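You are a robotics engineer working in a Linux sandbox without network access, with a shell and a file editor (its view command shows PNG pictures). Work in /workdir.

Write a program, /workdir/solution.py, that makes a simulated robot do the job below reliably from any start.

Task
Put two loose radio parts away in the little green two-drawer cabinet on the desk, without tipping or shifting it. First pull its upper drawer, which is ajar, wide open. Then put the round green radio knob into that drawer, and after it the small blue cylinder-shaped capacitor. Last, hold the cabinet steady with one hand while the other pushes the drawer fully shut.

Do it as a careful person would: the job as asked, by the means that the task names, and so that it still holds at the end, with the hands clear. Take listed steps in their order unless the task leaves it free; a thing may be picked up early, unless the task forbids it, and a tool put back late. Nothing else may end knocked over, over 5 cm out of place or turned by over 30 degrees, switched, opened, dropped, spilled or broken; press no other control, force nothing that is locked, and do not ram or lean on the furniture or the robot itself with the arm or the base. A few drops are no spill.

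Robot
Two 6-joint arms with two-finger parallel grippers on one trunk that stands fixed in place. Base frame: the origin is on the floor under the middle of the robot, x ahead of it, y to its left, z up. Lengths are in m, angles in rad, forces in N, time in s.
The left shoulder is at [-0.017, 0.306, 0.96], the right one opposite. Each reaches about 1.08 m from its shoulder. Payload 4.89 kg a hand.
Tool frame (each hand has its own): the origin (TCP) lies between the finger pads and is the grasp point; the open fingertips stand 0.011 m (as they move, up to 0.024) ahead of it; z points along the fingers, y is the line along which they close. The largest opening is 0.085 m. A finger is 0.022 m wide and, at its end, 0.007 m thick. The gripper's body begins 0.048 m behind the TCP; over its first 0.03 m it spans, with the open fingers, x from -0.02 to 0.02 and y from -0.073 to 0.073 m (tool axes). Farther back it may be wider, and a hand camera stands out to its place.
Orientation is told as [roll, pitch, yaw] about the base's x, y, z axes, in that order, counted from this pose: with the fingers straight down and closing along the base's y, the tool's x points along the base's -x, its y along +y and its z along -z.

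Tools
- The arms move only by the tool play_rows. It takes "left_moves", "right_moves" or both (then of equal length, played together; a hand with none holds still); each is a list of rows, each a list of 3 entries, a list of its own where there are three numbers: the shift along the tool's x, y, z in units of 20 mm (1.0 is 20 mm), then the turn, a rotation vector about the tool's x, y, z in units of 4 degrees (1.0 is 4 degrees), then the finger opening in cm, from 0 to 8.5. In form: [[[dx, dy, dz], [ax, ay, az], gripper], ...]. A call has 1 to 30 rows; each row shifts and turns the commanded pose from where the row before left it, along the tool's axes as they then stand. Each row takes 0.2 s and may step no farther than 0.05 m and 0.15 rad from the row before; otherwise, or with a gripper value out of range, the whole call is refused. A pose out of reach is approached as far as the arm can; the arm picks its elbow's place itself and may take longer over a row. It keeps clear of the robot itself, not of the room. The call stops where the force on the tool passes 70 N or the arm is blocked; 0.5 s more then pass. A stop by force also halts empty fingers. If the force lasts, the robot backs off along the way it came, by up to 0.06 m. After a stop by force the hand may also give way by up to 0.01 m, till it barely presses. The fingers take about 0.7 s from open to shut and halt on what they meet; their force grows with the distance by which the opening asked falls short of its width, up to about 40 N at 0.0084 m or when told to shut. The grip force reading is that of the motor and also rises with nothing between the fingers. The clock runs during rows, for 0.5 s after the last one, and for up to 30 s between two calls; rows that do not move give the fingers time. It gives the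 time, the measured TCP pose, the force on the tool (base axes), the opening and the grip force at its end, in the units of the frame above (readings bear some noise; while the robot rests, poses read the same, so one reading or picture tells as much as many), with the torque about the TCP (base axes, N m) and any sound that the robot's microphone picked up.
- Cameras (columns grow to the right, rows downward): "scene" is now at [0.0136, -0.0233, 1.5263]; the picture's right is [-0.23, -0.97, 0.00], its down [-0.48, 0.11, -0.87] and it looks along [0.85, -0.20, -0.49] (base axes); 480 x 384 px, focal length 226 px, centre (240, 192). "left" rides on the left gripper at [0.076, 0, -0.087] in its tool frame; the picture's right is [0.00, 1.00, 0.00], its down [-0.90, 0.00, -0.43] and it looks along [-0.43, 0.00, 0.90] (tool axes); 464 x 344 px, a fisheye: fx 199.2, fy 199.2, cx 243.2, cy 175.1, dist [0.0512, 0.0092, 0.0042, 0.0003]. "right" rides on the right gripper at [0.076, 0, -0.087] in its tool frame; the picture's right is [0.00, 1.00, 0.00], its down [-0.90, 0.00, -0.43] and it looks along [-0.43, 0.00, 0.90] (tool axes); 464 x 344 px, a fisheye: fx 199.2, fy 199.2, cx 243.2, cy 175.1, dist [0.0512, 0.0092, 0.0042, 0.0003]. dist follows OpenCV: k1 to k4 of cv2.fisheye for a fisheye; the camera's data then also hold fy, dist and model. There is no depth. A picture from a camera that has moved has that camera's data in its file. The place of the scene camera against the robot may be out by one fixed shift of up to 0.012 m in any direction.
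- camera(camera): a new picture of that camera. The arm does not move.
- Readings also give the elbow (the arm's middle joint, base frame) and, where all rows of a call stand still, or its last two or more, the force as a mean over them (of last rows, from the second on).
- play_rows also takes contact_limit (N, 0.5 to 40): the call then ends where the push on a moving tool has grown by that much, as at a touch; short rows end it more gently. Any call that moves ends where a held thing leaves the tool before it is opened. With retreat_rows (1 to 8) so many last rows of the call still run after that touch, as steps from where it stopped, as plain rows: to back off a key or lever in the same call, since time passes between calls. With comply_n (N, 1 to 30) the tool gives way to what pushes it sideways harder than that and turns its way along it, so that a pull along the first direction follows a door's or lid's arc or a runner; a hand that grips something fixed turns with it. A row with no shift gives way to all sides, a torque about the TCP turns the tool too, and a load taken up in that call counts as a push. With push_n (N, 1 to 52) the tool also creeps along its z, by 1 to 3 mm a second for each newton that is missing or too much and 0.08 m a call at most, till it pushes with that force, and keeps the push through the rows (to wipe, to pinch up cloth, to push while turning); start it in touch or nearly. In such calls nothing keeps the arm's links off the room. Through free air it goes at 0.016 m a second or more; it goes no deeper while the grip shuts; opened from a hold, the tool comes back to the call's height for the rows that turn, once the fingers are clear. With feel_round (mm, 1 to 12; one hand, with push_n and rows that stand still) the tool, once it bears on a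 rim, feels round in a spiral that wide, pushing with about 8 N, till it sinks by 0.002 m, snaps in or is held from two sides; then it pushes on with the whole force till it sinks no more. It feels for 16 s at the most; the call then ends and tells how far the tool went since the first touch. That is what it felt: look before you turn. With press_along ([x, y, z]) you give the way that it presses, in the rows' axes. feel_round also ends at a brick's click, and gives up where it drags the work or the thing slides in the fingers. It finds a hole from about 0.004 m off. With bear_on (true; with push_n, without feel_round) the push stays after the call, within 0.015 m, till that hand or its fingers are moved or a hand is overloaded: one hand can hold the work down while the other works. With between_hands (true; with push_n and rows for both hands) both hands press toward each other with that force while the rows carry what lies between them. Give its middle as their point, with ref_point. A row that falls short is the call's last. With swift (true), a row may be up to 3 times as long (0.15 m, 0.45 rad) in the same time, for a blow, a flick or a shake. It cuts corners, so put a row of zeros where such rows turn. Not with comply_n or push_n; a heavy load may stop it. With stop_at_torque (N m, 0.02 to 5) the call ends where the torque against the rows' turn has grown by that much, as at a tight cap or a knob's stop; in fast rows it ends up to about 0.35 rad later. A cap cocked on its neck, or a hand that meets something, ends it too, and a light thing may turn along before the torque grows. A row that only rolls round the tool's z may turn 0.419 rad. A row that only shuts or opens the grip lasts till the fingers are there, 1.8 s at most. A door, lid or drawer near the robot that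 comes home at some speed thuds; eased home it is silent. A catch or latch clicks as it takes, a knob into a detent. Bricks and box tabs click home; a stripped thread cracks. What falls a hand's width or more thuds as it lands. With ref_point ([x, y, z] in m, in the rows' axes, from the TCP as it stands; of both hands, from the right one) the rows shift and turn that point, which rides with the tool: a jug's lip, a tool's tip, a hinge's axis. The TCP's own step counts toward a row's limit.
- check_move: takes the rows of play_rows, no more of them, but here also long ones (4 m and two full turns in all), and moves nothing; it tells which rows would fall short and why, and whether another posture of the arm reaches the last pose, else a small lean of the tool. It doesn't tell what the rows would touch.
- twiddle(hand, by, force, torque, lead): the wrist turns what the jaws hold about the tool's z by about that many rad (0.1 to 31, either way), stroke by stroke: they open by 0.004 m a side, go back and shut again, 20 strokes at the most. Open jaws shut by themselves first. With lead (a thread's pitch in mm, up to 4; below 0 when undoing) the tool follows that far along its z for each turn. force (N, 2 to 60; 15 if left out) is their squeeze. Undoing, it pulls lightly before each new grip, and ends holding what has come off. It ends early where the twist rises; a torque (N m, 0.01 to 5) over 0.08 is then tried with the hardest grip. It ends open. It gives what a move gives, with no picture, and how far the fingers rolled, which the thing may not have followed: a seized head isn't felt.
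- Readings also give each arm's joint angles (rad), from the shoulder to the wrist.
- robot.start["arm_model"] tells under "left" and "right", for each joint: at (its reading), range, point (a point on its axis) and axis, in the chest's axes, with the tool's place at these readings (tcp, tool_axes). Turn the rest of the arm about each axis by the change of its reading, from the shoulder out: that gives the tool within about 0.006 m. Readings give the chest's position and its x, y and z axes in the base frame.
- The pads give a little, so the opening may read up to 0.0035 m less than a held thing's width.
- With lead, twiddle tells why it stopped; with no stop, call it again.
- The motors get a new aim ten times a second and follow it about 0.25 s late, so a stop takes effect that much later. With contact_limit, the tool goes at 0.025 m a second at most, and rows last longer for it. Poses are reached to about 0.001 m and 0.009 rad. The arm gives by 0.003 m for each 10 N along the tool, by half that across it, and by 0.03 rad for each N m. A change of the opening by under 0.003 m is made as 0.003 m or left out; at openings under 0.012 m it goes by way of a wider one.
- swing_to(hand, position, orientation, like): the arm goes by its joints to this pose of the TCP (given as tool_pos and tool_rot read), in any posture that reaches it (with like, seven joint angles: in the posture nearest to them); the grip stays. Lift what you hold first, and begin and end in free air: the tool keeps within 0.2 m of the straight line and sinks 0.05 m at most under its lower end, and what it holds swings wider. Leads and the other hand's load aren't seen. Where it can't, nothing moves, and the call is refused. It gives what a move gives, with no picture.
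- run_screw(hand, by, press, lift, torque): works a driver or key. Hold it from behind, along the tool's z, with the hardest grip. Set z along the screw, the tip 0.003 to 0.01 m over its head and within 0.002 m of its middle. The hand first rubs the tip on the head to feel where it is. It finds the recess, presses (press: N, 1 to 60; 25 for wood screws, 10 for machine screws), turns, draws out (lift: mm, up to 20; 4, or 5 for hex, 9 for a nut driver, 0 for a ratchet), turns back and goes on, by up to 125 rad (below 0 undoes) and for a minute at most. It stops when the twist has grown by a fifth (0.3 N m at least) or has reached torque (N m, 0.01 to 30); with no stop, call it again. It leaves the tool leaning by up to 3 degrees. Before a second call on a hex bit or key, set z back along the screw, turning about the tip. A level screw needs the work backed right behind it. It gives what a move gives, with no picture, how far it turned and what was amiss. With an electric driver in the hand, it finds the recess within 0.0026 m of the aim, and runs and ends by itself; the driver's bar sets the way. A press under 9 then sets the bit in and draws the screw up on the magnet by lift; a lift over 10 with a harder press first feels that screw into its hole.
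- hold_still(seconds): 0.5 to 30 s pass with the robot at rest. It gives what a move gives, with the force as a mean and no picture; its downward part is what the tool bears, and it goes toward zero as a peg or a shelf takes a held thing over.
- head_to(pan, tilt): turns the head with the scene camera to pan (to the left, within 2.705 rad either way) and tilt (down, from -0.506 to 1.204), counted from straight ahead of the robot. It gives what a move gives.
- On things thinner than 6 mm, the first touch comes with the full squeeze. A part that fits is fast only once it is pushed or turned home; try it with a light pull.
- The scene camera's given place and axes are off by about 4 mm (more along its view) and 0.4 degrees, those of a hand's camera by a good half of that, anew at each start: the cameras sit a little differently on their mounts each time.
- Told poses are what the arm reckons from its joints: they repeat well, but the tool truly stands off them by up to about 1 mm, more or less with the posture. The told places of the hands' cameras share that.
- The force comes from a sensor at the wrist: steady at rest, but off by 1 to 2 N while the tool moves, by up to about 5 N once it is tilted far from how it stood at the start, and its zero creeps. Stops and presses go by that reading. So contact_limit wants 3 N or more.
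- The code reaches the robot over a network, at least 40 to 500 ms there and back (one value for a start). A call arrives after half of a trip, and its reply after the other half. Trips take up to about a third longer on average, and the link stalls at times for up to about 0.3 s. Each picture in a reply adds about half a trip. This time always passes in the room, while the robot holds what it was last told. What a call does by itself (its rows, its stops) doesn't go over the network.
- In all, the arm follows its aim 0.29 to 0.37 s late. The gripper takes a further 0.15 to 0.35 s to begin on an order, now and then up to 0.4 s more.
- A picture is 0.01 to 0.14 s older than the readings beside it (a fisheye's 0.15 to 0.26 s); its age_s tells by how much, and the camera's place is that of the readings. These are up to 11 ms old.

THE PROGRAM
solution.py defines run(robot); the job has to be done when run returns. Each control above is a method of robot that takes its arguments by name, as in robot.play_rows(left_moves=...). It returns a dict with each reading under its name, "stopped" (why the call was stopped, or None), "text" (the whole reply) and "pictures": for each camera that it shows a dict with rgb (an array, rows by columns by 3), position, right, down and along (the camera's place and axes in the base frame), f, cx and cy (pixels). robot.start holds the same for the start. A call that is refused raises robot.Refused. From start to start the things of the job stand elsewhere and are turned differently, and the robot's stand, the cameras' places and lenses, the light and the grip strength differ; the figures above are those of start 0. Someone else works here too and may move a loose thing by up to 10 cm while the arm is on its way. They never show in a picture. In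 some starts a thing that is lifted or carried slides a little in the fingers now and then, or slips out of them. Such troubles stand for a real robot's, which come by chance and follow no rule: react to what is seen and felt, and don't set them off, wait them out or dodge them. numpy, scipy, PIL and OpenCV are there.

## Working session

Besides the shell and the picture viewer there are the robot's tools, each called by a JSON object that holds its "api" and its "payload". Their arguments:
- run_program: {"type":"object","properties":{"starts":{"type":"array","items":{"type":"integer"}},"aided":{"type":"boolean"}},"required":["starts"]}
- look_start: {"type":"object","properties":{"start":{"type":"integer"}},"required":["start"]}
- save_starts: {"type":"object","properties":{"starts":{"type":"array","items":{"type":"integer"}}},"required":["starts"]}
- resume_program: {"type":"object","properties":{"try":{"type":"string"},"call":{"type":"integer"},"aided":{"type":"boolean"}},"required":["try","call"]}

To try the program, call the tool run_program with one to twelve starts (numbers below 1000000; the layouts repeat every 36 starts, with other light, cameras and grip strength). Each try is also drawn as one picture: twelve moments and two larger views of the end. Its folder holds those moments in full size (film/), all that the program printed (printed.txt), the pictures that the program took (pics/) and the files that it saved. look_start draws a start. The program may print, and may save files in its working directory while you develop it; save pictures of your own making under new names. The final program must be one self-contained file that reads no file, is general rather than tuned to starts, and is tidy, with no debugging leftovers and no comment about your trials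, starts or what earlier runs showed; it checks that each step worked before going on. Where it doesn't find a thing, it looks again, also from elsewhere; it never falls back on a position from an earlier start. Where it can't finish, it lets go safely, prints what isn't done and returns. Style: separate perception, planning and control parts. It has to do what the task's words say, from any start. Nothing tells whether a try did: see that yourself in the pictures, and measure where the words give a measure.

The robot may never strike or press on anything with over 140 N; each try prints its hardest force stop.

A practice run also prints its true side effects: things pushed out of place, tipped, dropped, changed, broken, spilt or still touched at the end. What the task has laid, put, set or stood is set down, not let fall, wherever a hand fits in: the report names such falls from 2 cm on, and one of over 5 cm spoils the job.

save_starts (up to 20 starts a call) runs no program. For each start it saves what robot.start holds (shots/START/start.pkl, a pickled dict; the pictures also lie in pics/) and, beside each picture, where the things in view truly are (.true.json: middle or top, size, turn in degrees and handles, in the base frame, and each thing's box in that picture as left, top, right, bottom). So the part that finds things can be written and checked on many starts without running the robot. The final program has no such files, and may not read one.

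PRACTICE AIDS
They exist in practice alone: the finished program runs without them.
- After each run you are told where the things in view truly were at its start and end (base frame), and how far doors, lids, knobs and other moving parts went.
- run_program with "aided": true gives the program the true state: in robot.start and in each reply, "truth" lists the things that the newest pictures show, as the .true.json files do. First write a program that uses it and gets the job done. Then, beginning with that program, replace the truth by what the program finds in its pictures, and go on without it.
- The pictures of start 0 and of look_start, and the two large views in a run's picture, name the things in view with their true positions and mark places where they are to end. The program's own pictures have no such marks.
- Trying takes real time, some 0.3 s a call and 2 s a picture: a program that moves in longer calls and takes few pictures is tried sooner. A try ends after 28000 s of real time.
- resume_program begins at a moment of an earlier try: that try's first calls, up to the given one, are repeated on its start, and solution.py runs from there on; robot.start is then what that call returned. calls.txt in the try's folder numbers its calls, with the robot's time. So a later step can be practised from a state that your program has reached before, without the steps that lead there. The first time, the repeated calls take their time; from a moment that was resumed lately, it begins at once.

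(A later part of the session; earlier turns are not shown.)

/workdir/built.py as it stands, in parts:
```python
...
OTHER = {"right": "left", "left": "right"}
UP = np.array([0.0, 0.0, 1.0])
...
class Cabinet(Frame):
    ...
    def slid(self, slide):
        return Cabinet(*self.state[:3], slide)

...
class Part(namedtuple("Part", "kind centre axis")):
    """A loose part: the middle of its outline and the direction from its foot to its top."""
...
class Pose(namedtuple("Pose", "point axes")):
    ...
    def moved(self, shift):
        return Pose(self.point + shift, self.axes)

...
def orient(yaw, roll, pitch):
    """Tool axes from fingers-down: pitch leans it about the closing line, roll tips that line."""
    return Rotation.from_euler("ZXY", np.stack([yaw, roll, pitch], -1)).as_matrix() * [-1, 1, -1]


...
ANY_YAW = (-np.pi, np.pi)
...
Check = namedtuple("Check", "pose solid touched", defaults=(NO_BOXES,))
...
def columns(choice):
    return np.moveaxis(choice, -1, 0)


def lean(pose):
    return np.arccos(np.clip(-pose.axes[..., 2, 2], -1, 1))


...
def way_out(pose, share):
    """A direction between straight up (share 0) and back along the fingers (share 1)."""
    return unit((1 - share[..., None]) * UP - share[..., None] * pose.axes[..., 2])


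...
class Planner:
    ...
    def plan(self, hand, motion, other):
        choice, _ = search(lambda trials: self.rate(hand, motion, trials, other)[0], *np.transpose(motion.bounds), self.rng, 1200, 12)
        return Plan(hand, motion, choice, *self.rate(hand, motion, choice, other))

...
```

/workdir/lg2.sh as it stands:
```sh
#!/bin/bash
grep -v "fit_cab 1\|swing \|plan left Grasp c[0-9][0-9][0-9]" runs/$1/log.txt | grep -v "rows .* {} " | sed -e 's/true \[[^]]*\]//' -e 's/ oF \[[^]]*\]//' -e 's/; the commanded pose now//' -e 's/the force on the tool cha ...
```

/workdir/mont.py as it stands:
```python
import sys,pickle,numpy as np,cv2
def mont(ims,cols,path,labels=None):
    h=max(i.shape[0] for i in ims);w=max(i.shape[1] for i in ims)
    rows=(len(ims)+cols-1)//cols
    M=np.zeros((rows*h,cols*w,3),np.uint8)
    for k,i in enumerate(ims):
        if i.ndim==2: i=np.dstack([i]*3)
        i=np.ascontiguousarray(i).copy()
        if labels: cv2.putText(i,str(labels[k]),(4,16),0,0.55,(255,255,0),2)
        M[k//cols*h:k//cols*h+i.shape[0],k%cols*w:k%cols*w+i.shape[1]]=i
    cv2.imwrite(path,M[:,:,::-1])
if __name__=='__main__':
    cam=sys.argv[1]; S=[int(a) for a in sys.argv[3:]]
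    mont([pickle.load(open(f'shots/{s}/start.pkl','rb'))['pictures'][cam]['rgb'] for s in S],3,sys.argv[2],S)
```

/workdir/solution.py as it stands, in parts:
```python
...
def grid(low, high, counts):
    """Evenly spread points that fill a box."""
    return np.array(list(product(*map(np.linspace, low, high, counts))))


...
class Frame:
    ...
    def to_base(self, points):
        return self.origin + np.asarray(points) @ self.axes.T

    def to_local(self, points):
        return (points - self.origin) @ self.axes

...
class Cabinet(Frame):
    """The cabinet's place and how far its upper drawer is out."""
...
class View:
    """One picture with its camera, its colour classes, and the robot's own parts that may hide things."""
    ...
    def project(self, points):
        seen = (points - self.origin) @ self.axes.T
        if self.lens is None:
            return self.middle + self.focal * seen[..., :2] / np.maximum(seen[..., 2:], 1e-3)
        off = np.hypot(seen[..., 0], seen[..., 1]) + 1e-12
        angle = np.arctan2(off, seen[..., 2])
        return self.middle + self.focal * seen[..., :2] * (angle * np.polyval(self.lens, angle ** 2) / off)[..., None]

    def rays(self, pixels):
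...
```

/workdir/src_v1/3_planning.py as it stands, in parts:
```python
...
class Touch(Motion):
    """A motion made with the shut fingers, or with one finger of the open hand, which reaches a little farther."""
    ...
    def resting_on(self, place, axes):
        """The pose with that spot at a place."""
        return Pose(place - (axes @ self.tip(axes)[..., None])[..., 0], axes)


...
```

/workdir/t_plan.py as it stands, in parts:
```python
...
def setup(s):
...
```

```bash
cd /workdir; for r in 021_start17 021_start21 021_start26 025_start12 027_start11 027_start31 028_start11 028_start31 029_start0 029_start4 030_start24 018_start29; do echo "=== $r"; grep -B9 -m3 '!! .*not in the fingers\|!! .*slipped' runs/$r/log.txt | grep "rows\|!!" | sed -e 's/ oF \[[^]]*\]//' -e 's/   */ /g' -e "s/{'contact_limit': /cl/" | cut -c1-170 | tail -8; done
```

```text
=== 021_start17
 117.2 rows right 8 {} [0.9223, -0.1318, 0.7674] F [-0.33, -1.09, -0.44] w 0.0211 
 120.2 rows right 4 {} [0.9087, -0.129, 0.801] F [-0.3, -0.8, -0.1] w 0.0 stopped in row 4 (right hand): the held thing left the tool; the commanded pose is now the measu
 121.8 rows right 5 {} [0.9087, -0.129, 0.8009] F [-0.35, -0.92, -0.44] w 0.0 
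 123.7 rows right 1 cl12.0} [0.9087, -0.129, 0.8009] F [-0.5, -0.9, -0.4] w 0.0 
 124.7 rows right 2 {} [0.899, -0.1304, 0.8141] F [0.0, -0.7, -0.7] w 0.0 
 125.9 rows right 14 {} [0.8399, -0.1192, 0.9634] F [-0.5, -0.5, -0.2] w 0.0 
 129.5 rows right 3 {} [0.8398, -0.1188, 0.9932] F [-0.4, -1.0, -0.9] w 0.0 
 130.9 !! pick_up the knob is not in the fingers
=== 021_start21
 136.0 rows right 5 cl6.0} [0.886, -0.2793, 0.949] F [-0.19, -0.05, 1.14] w 0.054 
 138.9 rows right 9 cl6.0} [0.8855, -0.2789, 0.8175] F [0.35, -0.58, 1.21] w 0.054 
 145.4 rows right 3 cl6.0} [0.886, -0.2747, 0.8021] F [0.09, -0.64, 0.69] w 0.054 
 147.6 rows right 14 cl6.0} [0.8846, -0.2752, 0.7684] F [0.07, -0.19, 0.84] w 0.054 
 151.2 rows right 8 {} [0.8846, -0.2752, 0.7683] F [-0.04, -0.26, 1.11] w 0.0 
 154.6 !! pick_up the knob is not in the fingers
=== 021_start26
 123.9 rows right 8 {} [1.0444, -0.2025, 0.768] F [-0.09, -1.63, 1.74] w 0.0184 
 126.8 rows right 3 {} [1.0392, -0.2083, 0.7991] F [0.1, -0.9, -0.9] w 0.0 stopped in row 3 (right hand): the held thing left the tool; the commanded pose is now the meas
 128.4 rows right 5 {} [1.0392, -0.2083, 0.799] F [-0.15, -0.82, -0.88] w 0.0 
 130.1 rows right 1 cl12.0} [1.0389, -0.2093, 0.8002] F [-0.5, -1.1, -0.7] w 0.0 
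 131.0 rows right 2 {} [1.0354, -0.2129, 0.8156] F [0.1, -1.6, -0.9] w 0.0 
 132.1 rows right 3 {} [1.0296, -0.2197, 0.8488] F [0.2, -1.0, -0.6] w 0.0 
 133.4 rows right 13 {} [1.0323, -0.2199, 0.9934] F [0.2, -1.3, -0.5] w 0.0 
 136.7 !! pick_up the knob is not in the fingers
=== 025_start12
 518.0 rows right 8 {} [0.7292, -0.1503, 0.7787] F [0.3, 0.03, 0.81] w 0.018 
 521.3 rows right 3 {} [0.7292, -0.1504, 0.8135] F [0.0, 0.3, -0.3] w 0.018 
 522.8 rows right 1 {} [0.726, -0.1498, 0.8195] F [0.7, 0.2, -0.3] w 0.018 
 523.8 rows right 1 {} [0.7274, -0.1492, 0.8306] F [0.2, 0.1, -0.4] w 0.018 
 525.0 rows right 14 {} [0.726, -0.1492, 0.9416] F [0.0, 0.2, 0.1] w 0.0 stopped in row 10 (right hand): the held thing left the tool; the commanded pose is now the measu
 527.6 rows right 5 {} [0.7261, -0.1492, 0.9417] F [0.2, 0.02, -0.29] w 0.0 
 529.5 rows right 5 cl12.0} [0.7261, -0.1495, 0.9911] F [0.0, -0.3, -0.4] w 0.0 
 532.3 !! pick_up the capacitor is not in the fingers
=== 027_start11
 393.4 rows right 8 {} [0.7328, -0.1483, 0.7735] F [-0.07, -0.32, 0.17] w 0.0176 
 396.9 rows right 3 {} [0.7346, -0.1466, 0.8092] F [-0.2, 0.2, 0.2] w 0.0176 
 398.4 rows right 2 {} [0.7322, -0.1471, 0.8201] F [-0.2, -0.4, 0.1] w 0.0176 
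 399.7 rows right 4 {} [0.735, -0.1453, 0.856] F [-0.7, -0.5, 0.0] w 0.0176 
 401.4 rows right 12 {} [0.7345, -0.1455, 0.9013] F [-0.2, -0.2, 0.0] w 0.0 stopped in row 5 (right hand): the held thing left the tool; the commanded pose is now the mea
 402.9 rows right 5 {} [0.7345, -0.1454, 0.9014] F [-0.29, -0.12, -0.07] w 0.0 
 404.8 rows right 8 cl12.0} [0.7344, -0.1451, 0.9921] F [-0.7, -0.1, 0.0] w 0.0 
 409.4 !! pick_up the capacitor is not in the fingers
=== 027_start31
 377.9 rows right 14 cl6.0} [0.8594, -0.1268, 0.7784] F [-0.76, 0.81, -0.44] w 0.0544 
 381.6 rows right 8 {} [0.8594, -0.1268, 0.7785] F [-0.84, 0.78, -0.45] w 0.0 
 385.0 !! pick_up the knob is not in the fingers
 422.5 rows right 4 cl6.0} [0.8542, -0.1169, 0.8156] F [-0.43, 0.81, -0.31] w 0.054 
 424.8 rows right 3 cl6.0} [0.8541, -0.1211, 0.8146] F [-0.51, 0.88, -0.56] w 0.054 
 427.2 rows right 14 cl6.0} [0.8607, -0.1287, 0.7808] F [-0.42, 0.75, -0.14] w 0.054 
 430.9 rows right 8 {} [0.8607, -0.1286, 0.7809] F [-0.43, 0.84, -0.08] w 0.0 
 434.1 !! pick_up the knob is not in the fingers
=== 028_start11
 573.2 rows right 8 {} [0.7341, -0.1477, 0.7732] F [-0.76, 0.15, 0.15] w 0.0168 
 576.8 rows right 3 {} [0.7372, -0.1461, 0.8067] F [-0.5, -0.2, -0.3] w 0.0 stopped in row 3 (right hand): the held thing left the tool; the commanded pose is now the mea
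 578.5 rows right 5 {} [0.7371, -0.1461, 0.8066] F [-0.58, -0.38, -0.26] w 0.0 
 580.4 rows right 1 cl12.0} [0.738, -0.1466, 0.8068] F [-0.1, -0.1, 0.0] w 0.0 
 581.5 rows right 2 {} [0.7411, -0.148, 0.8219] F [-0.3, 0.0, 0.0] w 0.0 
 582.8 rows right 1 {} [0.7416, -0.147, 0.8239] F [-0.8, 0.2, 0.3] w 0.0 
 583.9 rows right 15 {} [0.7404, -0.147, 0.9926] F [-0.3, -0.3, 0.1] w 0.0 
 587.8 !! pick_up the capacitor is not in the fingers
=== 028_start31
=== 029_start0
 217.1 rows right 8 {} [0.7819, -0.1493, 0.7731] F [-0.35, 0.32, 1.26] w 0.018 
 220.4 rows right 3 {} [0.7814, -0.149, 0.8076] F [-0.4, -0.2, 0.5] w 0.018 
 221.8 rows right 2 {} [0.7814, -0.1507, 0.822] F [-0.7, 0.1, -0.2] w 0.0 stopped in row 2 (right hand): the held thing left the tool; the commanded pose is now the measu
 223.1 rows right 5 {} [0.7814, -0.1507, 0.8221] F [-0.69, 0.13, -0.22] w 0.0 
 225.0 rows right 1 cl12.0} [0.7804, -0.1502, 0.8218] F [-0.6, 0.6, -0.3] w 0.0 
 226.1 rows right 1 {} [0.7814, -0.1506, 0.8231] F [-0.3, 0.3, -0.4] w 0.0 
 227.2 rows right 14 {} [0.7808, -0.1498, 0.9903] F [-0.2, 0.2, 0.3] w 0.0 
 230.9 !! pick_up the capacitor is not in the fingers
=== 029_start4
 206.6 rows right 8 {} [0.7338, -0.1553, 0.772] F [0.06, 0.21, 1.03] w 0.0179 
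 209.9 rows right 3 {} [0.7389, -0.161, 0.8067] F [-0.1, 0.0, -0.5] w 0.0179 
 211.5 rows right 2 {} [0.7418, -0.1616, 0.8205] F [-0.3, -0.3, 0.8] w 0.0179 
 212.8 rows right 6 {} [0.75, -0.1724, 0.8868] F [0.1, 0.3, 0.1] w 0.0179 
 214.9 rows right 9 {} [0.7505, -0.1724, 0.9928] F [-0.1, -0.4, 0.3] w 0.0 stopped in row 9 (right hand): the held thing left the tool; the commanded pose is now the meas
 217.8 rows right 5 {} [0.7506, -0.1724, 0.9927] F [-0.03, -0.19, 0.22] w 0.0 
 219.7 rows right 1 cl12.0} [0.7506, -0.1724, 0.9927] F [0.2, -0.2, 0.5] w 0.0 
 220.9 !! pick_up the capacitor is not in the fingers
=== 030_start24
 200.7 rows right 8 {} [0.733, -0.1491, 0.7738] F [-0.06, 0.51, -0.82] w 0.0176 
 203.8 rows right 3 {} [0.7362, -0.1502, 0.808] F [-0.7, 0.1, -1.8] w 0.0176 
 205.1 rows right 2 {} [0.7377, -0.1496, 0.8261] F [-0.5, 0.1, -1.5] w 0.0176 
 206.2 rows right 6 {} [0.7432, -0.1494, 0.8903] F [-0.5, -0.1, -1.8] w 0.0176 
 208.0 rows right 9 {} [0.7428, -0.1487, 0.9929] F [-0.5, 0.2, -1.8] w 0.0 stopped in row 9 (right hand): the held thing left the tool; the commanded pose is now the meas
 210.7 rows right 5 {} [0.7429, -0.1487, 0.9928] F [-0.61, 0.39, -1.8] w 0.0 
 212.3 rows right 1 cl12.0} [0.7438, -0.1489, 0.9914] F [-0.1, 0.0, -1.8] w 0.0 
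 213.2 !! pick_up the capacitor is not in the fingers
=== 018_start29
 241.6 rows right 8 {} [0.705, -0.3023, 0.7664] F [-1.14, 0.23, -0.16] w 0.0212 
 244.8 rows right 3 {} [0.7047, -0.3034, 0.8005] F [-1.1, 0.2, -1.7] w 0.0212 
 246.6 rows right 2 {} [0.7025, -0.3042, 0.8162] F [-0.9, 0.0, -1.6] w 0.0212 
 248.0 rows right 1 {} [0.7028, -0.3055, 0.821] F [-1.1, -0.2, -2.0] w 0.0212 
 249.3 rows right 15 {} [0.7029, -0.3051, 0.9083] F [-0.7, -0.1, -1.4] w 0.0 stopped in row 8 (right hand): the held thing left the tool; the commanded pose is now the me
 251.8 rows right 5 {} [0.703, -0.3052, 0.9083] F [-0.76, -0.17, -1.55] w 0.0 
 253.8 rows right 7 cl12.0} [0.7033, -0.3045, 0.991] F [-1.2, -0.3, -1.7] w 0.0 
 258.2 !! pick_up the knob is not in the fingers
```

```bash
cd /workdir; grep -h -i "left the tool\|held thing\|slip" runs/*/log.txt | sed -e 's/ oF \[[^]]*\]//' -e 's/   */ /g' | cut -c1-220 | head -40; grep -c . runs/029_start0/log.txt; grep -h "thud\|heard" runs/*/log.txt | head
```

```text
 118.3 rows right 3 {} [0.9448, -0.2009, 0.8019] F [-0.9, -0.5, -0.6] w 0.0 stopped in row 3 (right hand): the held thing left the tool; the commanded pose is now the measured one 
 296.5 rows right 15 {} [0.7254, -0.2009, 0.9693] F [-1.1, 0.0, -1.7] w 0.0 stopped in row 14 (right hand): the held thing left the tool; the commanded pose is now the measured one thud
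 105.6 rows right 22 {} [0.6939, -0.3087, 1.0057] F [-0.3, 0.6, 2.2] w 0.0 stopped in row 19 (right hand): the held thing left the tool; the commanded pose is now the measured one thud
 249.3 rows right 15 {} [0.7029, -0.3051, 0.9083] F [-0.7, -0.1, -1.4] w 0.0 stopped in row 8 (right hand): the held thing left the tool; the commanded pose is now the measured one thud
 120.2 rows right 4 {} [0.9087, -0.129, 0.801] F [-0.3, -0.8, -0.1] w 0.0 stopped in row 4 (right hand): the held thing left the tool; the commanded pose is now the measured one 
 126.8 rows right 3 {} [1.0392, -0.2083, 0.7991] F [0.1, -0.9, -0.9] w 0.0 stopped in row 3 (right hand): the held thing left the tool; the commanded pose is now the measured one 
 525.0 rows right 14 {} [0.726, -0.1492, 0.9416] F [0.0, 0.2, 0.1] w 0.0 stopped in row 10 (right hand): the held thing left the tool; the commanded pose is now the measured one thud
 401.4 rows right 12 {} [0.7345, -0.1455, 0.9013] F [-0.2, -0.2, 0.0] w 0.0 stopped in row 5 (right hand): the held thing left the tool; the commanded pose is now the measured one 
 339.6 rows right 6 {} [0.8534, -0.1202, 0.9925] F [-0.4, 0.5, -1.4] w 0.0 stopped in row 6 (right hand): the held thing left the tool; the commanded pose is now the measured one thud
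 576.8 rows right 3 {} [0.7372, -0.1461, 0.8067] F [-0.5, -0.2, -0.3] w 0.0 stopped in row 3 (right hand): the held thing left the tool; the commanded pose is now the measured one 
 498.7 rows right 30 {} [0.9082, -0.3085, 1.0426] F [-0.3, 1.0, -0.2] w 0.0 stopped in row 30 (right hand): the held thing left the tool; the commanded pose is now the measured one thud
 221.8 rows right 2 {} [0.7814, -0.1507, 0.822] F [-0.7, 0.1, -0.2] w 0.0 stopped in row 2 (right hand): the held thing left the tool; the commanded pose is now the measured one 
 214.9 rows right 9 {} [0.7505, -0.1724, 0.9928] F [-0.1, -0.4, 0.3] w 0.0 stopped in row 9 (right hand): the held thing left the tool; the commanded pose is now the measured one thud
 208.0 rows right 9 {} [0.7428, -0.1487, 0.9929] F [-0.5, 0.2, -1.8] w 0.0 stopped in row 9 (right hand): the held thing left the tool; the commanded pose is now the measured one thud
246
 296.5      rows right 15 {} [0.7254, -0.2009, 0.9693] F [-1.1, 0.0, -1.7] oF [0.3, 0.0, -0.3] w 0.0 stopped in row 14 (right hand): the held thing left the tool; the commanded pose is now the measured one thud
 105.6      rows right 22 {} [0.6939, -0.3087, 1.0057] F [-0.3, 0.6, 2.2] oF [0.0, -0.1, 0.0] w 0.0 stopped in row 19 (right hand): the held thing left the tool; the commanded pose is now the measured one thud
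 249.3      rows right 15 {} [0.7029, -0.3051, 0.9083] F [-0.7, -0.1, -1.4] oF [0.0, -0.3, -0.1] w 0.0 stopped in row 8 (right hand): the held thing left the tool; the commanded pose is now the measured one thud
 525.0      rows right 14 {} [0.726, -0.1492, 0.9416] F [0.0, 0.2, 0.1] oF [0.5, 0.3, 1.0] w 0.0 stopped in row 10 (right hand): the held thing left the tool; the commanded pose is now the measured one thud
 339.6      rows right 6 {} [0.8534, -0.1202, 0.9925] F [-0.4, 0.5, -1.4] oF [0.5, -0.5, -0.1] w 0.0 stopped in row 6 (right hand): the held thing left the tool; the commanded pose is now the measured one thud
 756.0      rows left 30 {'contact_limit': 4.5} [0.6826, -0.3963, 0.9285] F [0.3, 0.6, 0.9] oF [-4.4, -0.8, 21.0] w 0.0 stopped in row 17 (left hand): the force on the tool changed by as much as was asked; the commanded pose now l thud
 498.7      rows right 30 {} [0.9082, -0.3085, 1.0426] F [-0.3, 1.0, -0.2] oF [0.5, -0.4, -0.6] w 0.0 stopped in row 30 (right hand): the held thing left the tool; the commanded pose is now the measured one thud
 285.7      rows right 30 {'contact_limit': 4.5} [0.7127, -0.4675, 0.9327] F [0.4, -2.0, 0.0] oF [-0.4, -0.2, 22.3] w 0.0 stopped in row 19 (right hand): the force on the tool changed by as much as was asked; the commanded pose now  thud
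 214.9      rows right 9 {} [0.7505, -0.1724, 0.9928] F [-0.1, -0.4, 0.3] oF [-0.4, -0.2, 0.3] w 0.0 stopped in row 9 (right hand): the held thing left the tool; the commanded pose is now the measured one thud
 208.0      rows right 9 {} [0.7428, -0.1487, 0.9929] F [-0.5, 0.2, -1.8] oF [-0.2, -0.6, 0.2] w 0.0 stopped in row 9 (right hand): the held thing left the tool; the commanded pose is now the measured one thud
```

```bash
cd /workdir; cat > t_dr2.py <<'E'
import sys,cv2,glob,json,numpy as np
import solution as S
from mont import mont
d='runs/032_start346017/pics'
cab=S.Cabinet(0.769,-0.337,np.radians(173-90),0.1122)
def load(f):
    j=json.load(open(f[:-4]+'.json')); j['rgb']=cv2.imread(f)[...,::-1]
    return j
out=[];lab=[];A=np.zeros((3,3));b=np.zeros(3)
for n in (91,158,241,296):
    f=f'{d}/{n:03d}_right.png'
    v=S.View(load(f),(np.full((1,3),9.),np.zeros(1)))
    c=v.project(cab.to_base([0.12,0,0.13]))
    im=np.uint8(np.clip((cv2.imread(f)[...,::-1]/255.)**0.7*400,0,255))
    K=4; big=cv2.resize(im,None,fx=K,fy=K,interpolation=cv2.INTER_CUBIC)
    for x,col in ((0.06,(255,0,0)),(0.07,(255,255,0)),(0.08,(0,255,255))):
        p=v.project(cab.to_base(S.grid([x,-0.05,0.111],[x,0.05,0.111],(1,12,1))))
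        for q in p: cv2.circle(big,np.int32((q+.5)*K),1,col,-1)
    out.append(cv2.getRectSubPix(big,(360,360),tuple(map(float,(c+.5)*K))))
    t=cv2.resize(np.uint8(v.tints[S.KNOB]*255),None,fx=K,fy=K); out.append(cv2.getRectSubPix(t,(360,360),tuple(map(float,(c+.5)*K))))
    lab+=[n,n]
    m=np.zeros_like(v.light); cv2.circle(m,np.int32(c),40,1,-1); w=m*v.tints[S.KNOB]; w*=w>0.3
    ys,xs=np.nonzero(w); px=np.array([np.average(xs,weights=w[ys,xs]),np.average(ys,weights=w[ys,xs])]) if len(xs) else None
    print(n,cab.to_local(v.origin).round(3),len(xs),w.sum(), px is not None and v.rgb[int(px[1]),int(px[0])])
    if px is not None:
        r=v.rays(px); P=np.eye(3)-np.outer(r,r); A+=P; b+=P@v.origin
print(cab.to_local(np.linalg.solve(A,b)))
mont(out,4,'v/a.png',lab)
E
export OMP_NUM_THREADS=1 OPENBLAS_NUM_THREADS=1; timeout 300 python t_dr2.py; python - <<'E'
import json,glob
for f in glob.glob('/workdir/shots/0/pics/*scene*.true.json'):
    for t in json.load(open(f)) if isinstance(json.load(open(f)),list) else json.load(open(f)).get('things',[]): print(t)
E
```

```text
91 [0.18  0.121 0.399] 207 175.29285 [ 4.6731467 15.74913   10.723309 ]
158 [0.117 0.063 0.373] 126 91.82764 [23.857351 30.79257  32.714317]
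241 [0.216 0.116 0.321] 226 185.87192 [ 7.258689 10.976176 11.054684]
296 [0.194 0.12  0.4  ] 251 213.40251 [ 8.024967  12.2899685 11.512373 ]
[0.08908458 0.01083938 0.13800891]
{'name': 'upper card file drawer', 'centre': [0.821, -0.374, 0.869], 'handles': [[0.753, -0.406, 0.883]], 'moves': 'slides', 'axis': [-0.9, -0.43, 0.0], 'now': 0.025, 'shut_open': [0.0, 0.116], 'box': [269, 214, 292, 241]}
{'name': 'radio knob', 'centre': [0.948, -0.19, 0.743], 'size': [0.028, 0.028, 0.017], 'yaw': 55.0, 'tilt': 0, 'foot_top_z': [0.735, 0.752]}
{'name': 'card file', 'centre': [0.864, -0.354, 0.835], 'size': [0.12, 0.16, 0.2], 'yaw': -65.0, 'tilt': 0, 'foot_top_z': [0.735, 0.935], 'box': [245, 198, 287, 254]}
```

View /workdir/v/a.png

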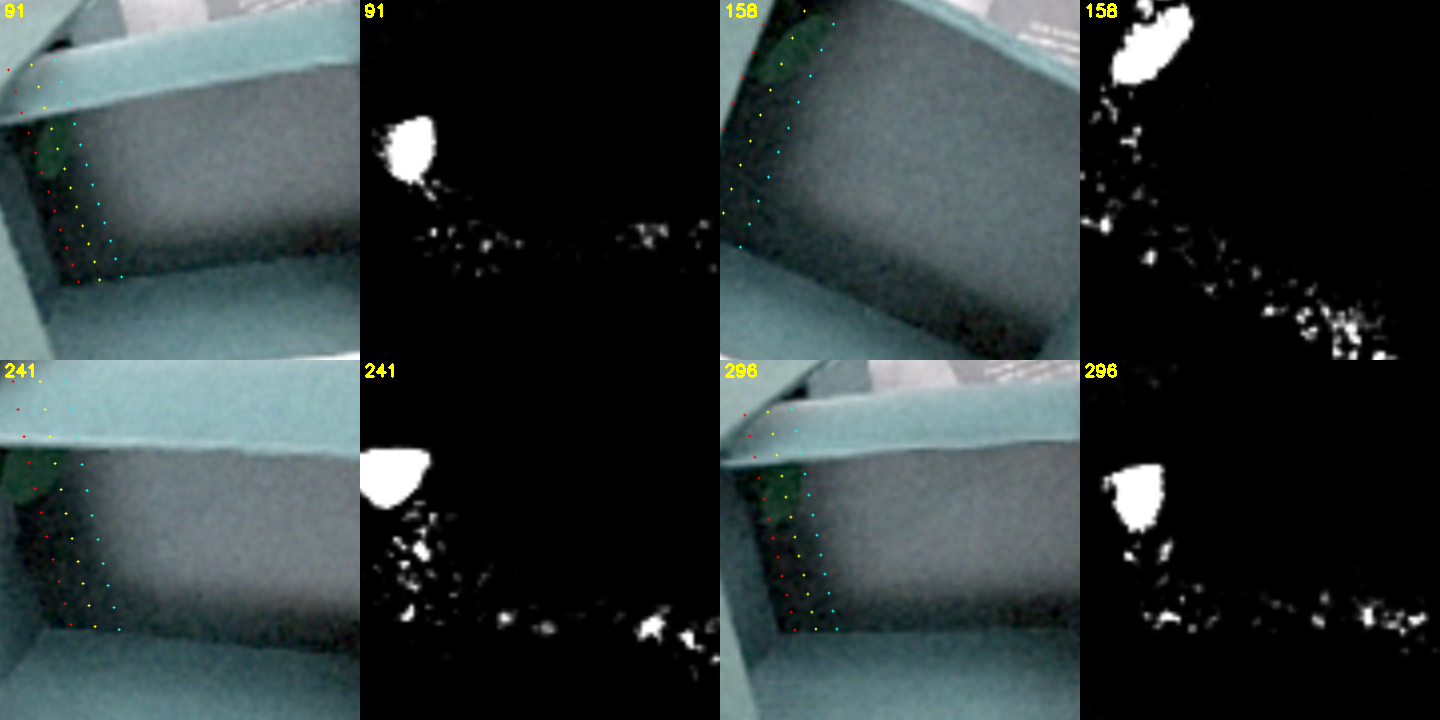

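```bash
cd /workdir; cat t_plan.py; cat lay.py | head -40; cat dev.py; nproc; free -g | head -2
```

```text
from dev import *
import lay,time,sys,json,os
S=load(); rng=np.random.default_rng(0)
NOB=(np.full((1,3),9.),np.zeros(1))
def D(p,o=None): return '%s c%.1f m%.1f %2.0fd %s'%(p.hand[0],p.cost,p.margin,np.degrees(S.lean(p.motion.path(p.choice,W)[-1])),why(P,p,NOB))
def setup(s):
    global W,P,rest
    d=start(s); arms=mk_arms(S,d); T=lay.layout(s); f=lay.desk_true(s)
    W=S.World(S.Frame(*lay.to_base(f,[0,-.253,0])[:2],f[2]),true_cab(S,T))
    extra=json.load(open('knobs.json')) if os.path.exists('knobs.json') else {}
    k=extra.get(str(s)) or T.get('radio knob',{}).get('centre')
    if k: W.parts[S.KNOB]=S.Part(S.KNOB,np.array(k),S.UP)
    W.parts[S.CAPACITOR]=S.Part(S.CAPACITOR,W.desk.to_base([.145,.103,.020]),S.UP)
    P=S.Planner(arms,W,rng); rest={h:arms[h].balls(np.delete(d[h+'_joint angles'],2),.085,True) for h in arms}
    return W,P,rest
if __name__=='__main__':
  for s in map(int,sys.argv[1:]):
    t=time.time(); setup(s); o=[]
    pr=P.plan_pair([S.Pull()],-.025); o.append('PULL '+(' | '.join(map(D,pr)) if pr else 'NONE'))
    W.cabinet=W.cabinet.slid(.112)
    for k in list(W.parts):
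        part=W.parts[k]; opts=[]; bad=[]
        for h in S.HANDS:
            g=P.plan_any(h,[S.Grasp(part,o) for o in S.Grasp.OPENINGS],rest[S.OTHER[h]])
            if g.margin<.4: bad.append(D(g)); continue
            held=g.motion.held_part(g.motion.path(g.choice,W)[-1])
            res=None
            if k is S.KNOB:
                last=min((P.plan(x,S.SetDown(S.Part(S.CAPACITOR,.02*S.UP,-S.UP),.018),rest[S.OTHER[x]]) for x in S.HANDS),key=lambda p:p.cost)
                res=last.motion.room(last.motion.path(last.choice,W)[1])
            pl=P.plan(h,S.SetDown(held,reserved=res),rest[S.OTHER[h]]); opts.append((g.cost+pl.cost,g,pl,held))
        if not opts:
            W.cabinet=W.cabinet.slid(.025); g=min((P.plan_any(h,[S.Grasp(part,o) for o in S.Grasp.OPENINGS],rest[S.OTHER[h]]) for h in S.HANDS),key=lambda p:p.cost)
            o.append(k.name+' NONE %s; ajar: %s'%(W.desk.to_local(part.centre)[:2].round(3),D(g))); W.cabinet=W.cabinet.slid(.112); del W.parts[k]; continue
        _,g,pl,held=min(opts,key=lambda x:x[0]); dn=pl.motion.path(pl.choice,W)[1]; txt=k.name[:4]+' '+D(g)+' > '+D(pl)
        W.parts[k]=S.Part(k,dn.carry(held.centre[None])[0],dn.turn(held.axis))
        o.append(txt+' %s'%(W.cabinet.to_local(W.parts[k].centre)[:2].round(3)))
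    pr=P.plan_pair([S.Push(o,0.) for o in S.Touch.OPENINGS],.025); o.append('PUSH '+(' | '.join(map(D,pr)) if pr else 'NONE'))
    print(s,'%.0fs'%(time.time()-t),*o,sep='  ',flush=True)
import json,pickle,numpy as np
def layout(s):
    T={}
    for c in ['scene','right','left']:
        for t in json.load(open(f'/workdir/shots/{s}/pics/000_{c}.true.json'))['things']:
            T[t['name']]=t
    return T
if __name__=='__main__':
  for s in range(36):
    T=layout(s); c=np.array(T['card file']['centre'][:2]); y=np.radians(T['card file']['yaw']-90); a=np.array([np.cos(y),np.sin(y)]); b=np.array([-a[1],a[0]])
    cs=[c+i*.08*a+j*.06*b for i in(-1,1) for j in(-1,1)]
    L=np.array([.06,.42]);R=np.array([.06,-.42])
    k=T.get('radio knob'); 
    print(s,'head %4d'%np.degrees(np.arctan2(a[1],a[0])),'L ctr %.3f near %.3f'%(np.linalg.norm(c-L),min(np.linalg.norm(p-L) for p in cs)),'R ctr %.3f handle_open R %.3f L %.3f'%(np.linalg.norm(c-R),np.linalg.norm(c+.213*a-R),np.linalg.norm(c+.213*a-L)), ('knob R %.3f L %.3f  cabframe %.3f %.3f'%(np.linalg.norm(k['centre'][:2]-R),np.linalg.norm(k['centre'][:2]-L),(k['centre'][:2]-c)@a,(k['centre'][:2]-c)@b)) if k else '')
def desk_true(s):
    T=layout(s%36)
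    if s%36==0: c,y=[.78,-.15],-90
    elif s%36==6: c,y=[.763,.197],-45
    else: c,y=T['capacitor']['centre'][:2],T['capacitor']['yaw']
    th=np.radians(y+90); R=np.array([[np.cos(th),-np.sin(th)],[np.sin(th),np.cos(th)]])
    return np.r_[np.array(c)-R@[.145,-.15],th]
def to_base(f,P):
    P=np.array(P,float); c,s=np.cos(f[2]),np.sin(f[2])
    return np.stack([f[0]+c*P[...,0]-s*P[...,1],f[1]+s*P[...,0]+c*P[...,1],P[...,2]],-1)
import glob,pickle,types,sys
import numpy as np
def source(): return ''.join(open(f).read() for f in sorted(glob.glob('/workdir/src/[0-9]_*.py')))
def load():
    import os,importlib.util
    p=f'/tmp/built_{os.getpid()}.py'; open(p,'w').write(source())
    spec=importlib.util.spec_from_file_location('built',p); m=importlib.util.module_from_spec(spec); sys.modules['built']=m; spec.loader.exec_module(m); return m
NAMES='reach joint furnL furnH deskL deskH cabL cabH parts self other'.split()
def why(P,p,other):
    path=p.motion.path(p.choice,P.world); ch=p.motion.checks(path,P.world)
    M=np.array([P.margins(p.hand,*P.arms[p.hand].inverse(c.pose,p.motion.over),c,p.motion,other) for c in ch])
    return ','.join('%s%.1f'%(NAMES[i],M[:,i].min()) for i in np.argsort(M.min(0))[:3] if M[:,i].min()<1)
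np.set_printoptions(precision=4,suppress=True,linewidth=200)
def start(s): return pickle.load(open(f'/workdir/shots/{s}/start.pkl','rb'))
def rd_pose(S,r,h): return S.Pose(np.array(r[h+'_tool_pos']), S.Rotation.from_euler('xyz',r[h+'_tool_rot']).as_matrix()*[-1,1,-1])
def rd_balls(S,arms,r):
    b=[arms[h].balls(np.delete(r[h+'_joint angles'],2),round(min(r[h+'_width'],.085),3)) for h in arms]
    return np.r_[b[0][0],b[1][0]],np.r_[b[0][1],b[1][1]]
def mk_arms(S,d): return {h:S.Arm(d['arm_model'][h],np.array(d['chest position'])) for h in('right','left')}
def true_cab(S,T):
    t=T['card file']; d=T['upper card file drawer']
    h=np.array(d['handles'][0]); c=np.array(t['centre']); y1=np.arctan2(*(h-c)[1::-1]); y2=np.radians(t['yaw']-90)
    y=np.angle(np.exp(1j*y1)+np.exp(1j*y2))
    return S.Cabinet(c[0],c[1],y,d['now'])
2
               total        used        free      shared  buff/cache   available
Mem:               3           0           3           0           0           3
```

```bash
cd /workdir; cat > t_in.py <<'E'
import t_plan as TP, sys, time
from dev import *
S=TP.S
from built import *
class G(S.Grasp):
    def __init__(s,part,opening):
        super().__init__(part,max(opening,.0421)); s.opening=opening
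        s.bounds=(ANY_YAW,(-.35,.35),*s.bounds[2:])
class Nudge(S.Drag):
    def __init__(self,part,goal):
        S.Touch.__init__(self,0.0); self.part,self.goal=part,goal
        self.bounds=(ANY_YAW,(-0.9,0.9),(-1.0,1.0),(0.4,1.0),(0,1))
    def course(self,choice):
        yaw,roll,pitch,far,share=columns(choice)
        touch=self.resting_on(self.part.centre*[1,1,0]+self.part.top*UP,orient(yaw,roll,pitch))
        out=way_out(touch,share); way=far[...,None]*(self.goal-self.part.centre)*[1,1,0]
        return touch,lambda stage,rise: touch.moved(stage*way+rise*out/out[...,2:])
    def path(self,choice,world):
        touch,pose=self.course(choice); R=(0.016,0.04,0.08,0.12)
        return [*(pose(0,r) for r in R[::-1]),touch,*(pose(s,0) for s in self.STAGES[1:]),*(pose(1,r) for r in R)]
    def checks(self,path,world):
        c=world.cabinet; body=c.body.copy(); body[0,0,2]=.195; 
        boxes=np.r_[body,c.front,c.walls,c.handles,[[[-.08,-.06,0],[.052,.06,.2]],[[0,.05,0],[.08,.06,.2]],[[0,-.06,0],[.08,-.05,.2]]]]
        return [S.Check(p,boxes) for p in path]
    def dislike(self,choice,path,joints,world): return 5*(1-choice[...,3])+lean(path[4])**2
for s in map(int,sys.argv[1:]):
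    W,P,rest=TP.setup(s); W.cabinet=c=W.cabinet.slid(.112); W.parts={}
    print('layout',s)
    for y in (-.035,-.018,0,.018,.035):
        row=''
        for x in (.068,.09,.115,.137,.16,.177):
            part=S.Part(S.KNOB,c.to_base([x,y,.1195]),UP)
            g=max((P.plan(h,G(part,.038),rest[S.OTHER[h]]) for h in ['right']),key=lambda p:p.margin)
            n=max((P.plan(h,Nudge(part,c.to_base([.137,0,0])),rest[S.OTHER[h]]) for h in ['right']),key=lambda p:p.margin)
            row+='  g%5.1f n%5.1f(%.1f)'%(g.margin,n.margin,n.choice[3])
        print('%6.3f'%y,row,flush=True)
E
export OMP_NUM_THREADS=1 OPENBLAS_NUM_THREADS=1; (timeout 500 python t_in.py 21 > f1.txt 2>&1 &  timeout 500 python t_in.py 3 > f2.txt 2>&1; wait); cat f1.txt f2.txt; python -c "print(346017%36)"
```

```text
layout 21
-0.035   g -1.9 n -0.4(0.4)  g  0.3 n  0.4(0.5)  g  0.3 n  0.9(0.8)  g  0.3 n  0.9(1.0)  g  0.3 n  0.9(0.8)  g  0.3 n  0.4(0.6)
-0.018   g -3.4 n -0.2(0.8)  g -0.2 n  1.0(0.9)  g  0.9 n  1.6(1.0)  g  0.9 n  2.2(1.0)  g  0.9 n  1.4(1.0)  g -0.2 n  0.9(1.0)
 0.000   g -3.4 n -0.2(0.8)  g -0.5 n  1.9(1.0)  g  0.9 n  2.8(1.0)  g  1.1 n  2.8(1.0)  g  0.8 n  2.8(1.0)  g -0.3 n  0.9(1.0)
 0.018   g -3.4 n -0.3(0.5)  g -0.2 n  1.0(0.9)  g  0.9 n  1.2(1.0)  g  0.9 n  2.0(1.0)  g  0.9 n  1.3(1.0)  g -0.1 n  0.8(0.9)
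 0.035   g -2.0 n -1.0(1.0)  g  0.3 n  0.4(0.4)  g  0.3 n  1.0(0.6)  g  0.3 n  0.8(0.7)  g  0.3 n  0.8(0.8)  g  0.3 n  0.3(0.9)
layout 3
-0.035   g -1.9 n -0.4(0.4)  g  0.3 n  0.4(0.5)  g  0.3 n  0.9(0.8)  g  0.3 n  1.0(1.0)  g  0.3 n  0.8(0.8)  g  0.3 n  0.4(0.6)
-0.018   g -3.4 n -0.2(0.4)  g -0.2 n  1.0(1.0)  g  0.8 n  1.4(1.0)  g  1.0 n  2.2(1.0)  g  0.9 n  1.3(1.0)  g -0.2 n  0.9(1.0)
 0.000   g -3.4 n -0.2(0.8)  g -0.5 n  1.9(0.9)  g  0.9 n  2.8(1.0)  g  1.1 n  2.9(1.0)  g  0.9 n  2.8(1.0)  g -0.3 n  0.9(1.0)
 0.018   g -3.4 n -0.2(0.8)  g -0.2 n  1.0(0.9)  g  0.9 n  1.6(1.0)  g  1.0 n  2.3(1.0)  g  0.9 n  1.4(1.0)  g -0.1 n  0.9(0.9)
 0.035   g -2.0 n -0.4(0.4)  g  0.3 n  0.4(0.5)  g  0.3 n  1.1(0.7)  g  0.3 n  1.0(1.0)  g  0.3 n  1.0(0.7)  g  0.3 n  0.4(0.6)
21
```

```bash
cd /workdir; diff -rq src src_v1; ls src; grep -n "sheets\|last_seen\|\.places\|holds(" src/[1-5]*.py | cut -c1-170; grep -h -A12 ">> sight" runs/02[789]*/log.txt runs/030*/log.txt | grep "fit_part" | awk '{print $4}' | sort -n | head -20 | tr '\n' ' '
```

```text
1_base.py
2_perception.py
3_planning.py
4_control.py
5_job.py
dev_log.py
src/1_base.py:182:        self.sheets = np.r_[self.body, self.front, self.walls, self.floor]
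src/1_base.py:183:        self.boxes = np.r_[self.sheets, self.handles]
src/1_base.py:196:    def holds(self, point):
src/2_perception.py:197:        behind, ahead = (cast(eye, view.rays(pixels + side * normals) @ cabinet.axes, cabinet.sheets)[1]
src/2_perception.py:327:                      for frame, boxes in ((cabinet, cabinet.sheets), (desk, KEEP_OUT)))
src/2_perception.py:333:               (in_drawer, cabinet.holds(in_drawer)),
src/2_perception.py:409:        self.places = desk.to_base(places[box_distance(places + 0.02 * UP, KEEP_OUT) > 0.02])
src/2_perception.py:410:        self.bare = np.zeros(len(self.places), bool)
src/2_perception.py:411:        self.unseen = {kind: np.ones(len(self.places), bool) for kind in KINDS}
src/2_perception.py:434:        things = (self.cabinet, self.cabinet.sheets + [[-0.004], [0.004]]), (self.desk, KEEP_OUT)
src/2_perception.py:441:        shown = self.shown(view, self.places)
src/2_perception.py:444:            pixels = view.project(self.places[shown, None] + patch)
src/2_perception.py:487:        beside = box_distance(self.cabinet.to_local(self.places), self.cabinet.body) > 0.012
src/2_perception.py:488:        return self.places[self.unseen[kind] & beside]
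src/2_perception.py:492:        room = np.minimum(box_distance(self.desk.to_local(self.places), KEEP_OUT) + 0.03,
src/2_perception.py:493:                          box_distance(self.cabinet.to_local(self.places + 0.1 * UP), self.cabinet.slid(TRAVEL).boxes))
src/2_perception.py:496:                room = np.minimum(room, np.linalg.norm(self.places - other.centre, axis=1) + 0.02)
src/2_perception.py:497:        return self.places[self.bare & (room > 0.09) & (self.desk.to_local(self.places)[:, 0] > 0.07)]
src/3_planning.py:128:                + blindness(path[0], self.target[None], world.cabinet.sheets, world.cabinet))
src/3_planning.py:327:        sight = [blindness(pose, part.centre[None], world.cabinet.sheets, world.cabinet) for pose in (path[0], path[2])]
src/5_job.py:32:        self.last_seen = {kind: self.world.desk.to_base([0.2, 0.05, 0]) for kind in KINDS}
src/5_job.py:100:                self.last_seen[kind] = world.parts[kind].centre
src/5_job.py:101:                world.refit(kind, view, self.last_seen[kind], self.rng)
src/5_job.py:116:        place = places[np.linalg.norm(places - self.last_seen[kind], axis=1).argmin()]
src/5_job.py:117:        world.unseen[kind] &= np.linalg.norm(world.places - place, axis=1) > 0.035
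src/5_job.py:284:            if cabinet.holds(self.world.parts[kind].centre):
src/5_job.py:331:        for place in places[np.argsort(3 * far + np.linalg.norm(places - self.last_seen[held.kind], axis=1))][:24:3]:
src/5_job.py:372:            if world.cabinet.holds(world.parts[kind].centre):
src/5_job.py:388:        if not world.cabinet.holds(world.parts[kind].centre):
0.27 0.29 0.29 0.35 0.36 0.39 0.42 0.43 0.47 0.50 0.54 0.55 0.56 0.57 0.57 0.57 0.57 0.57 0.59 0.59 
```

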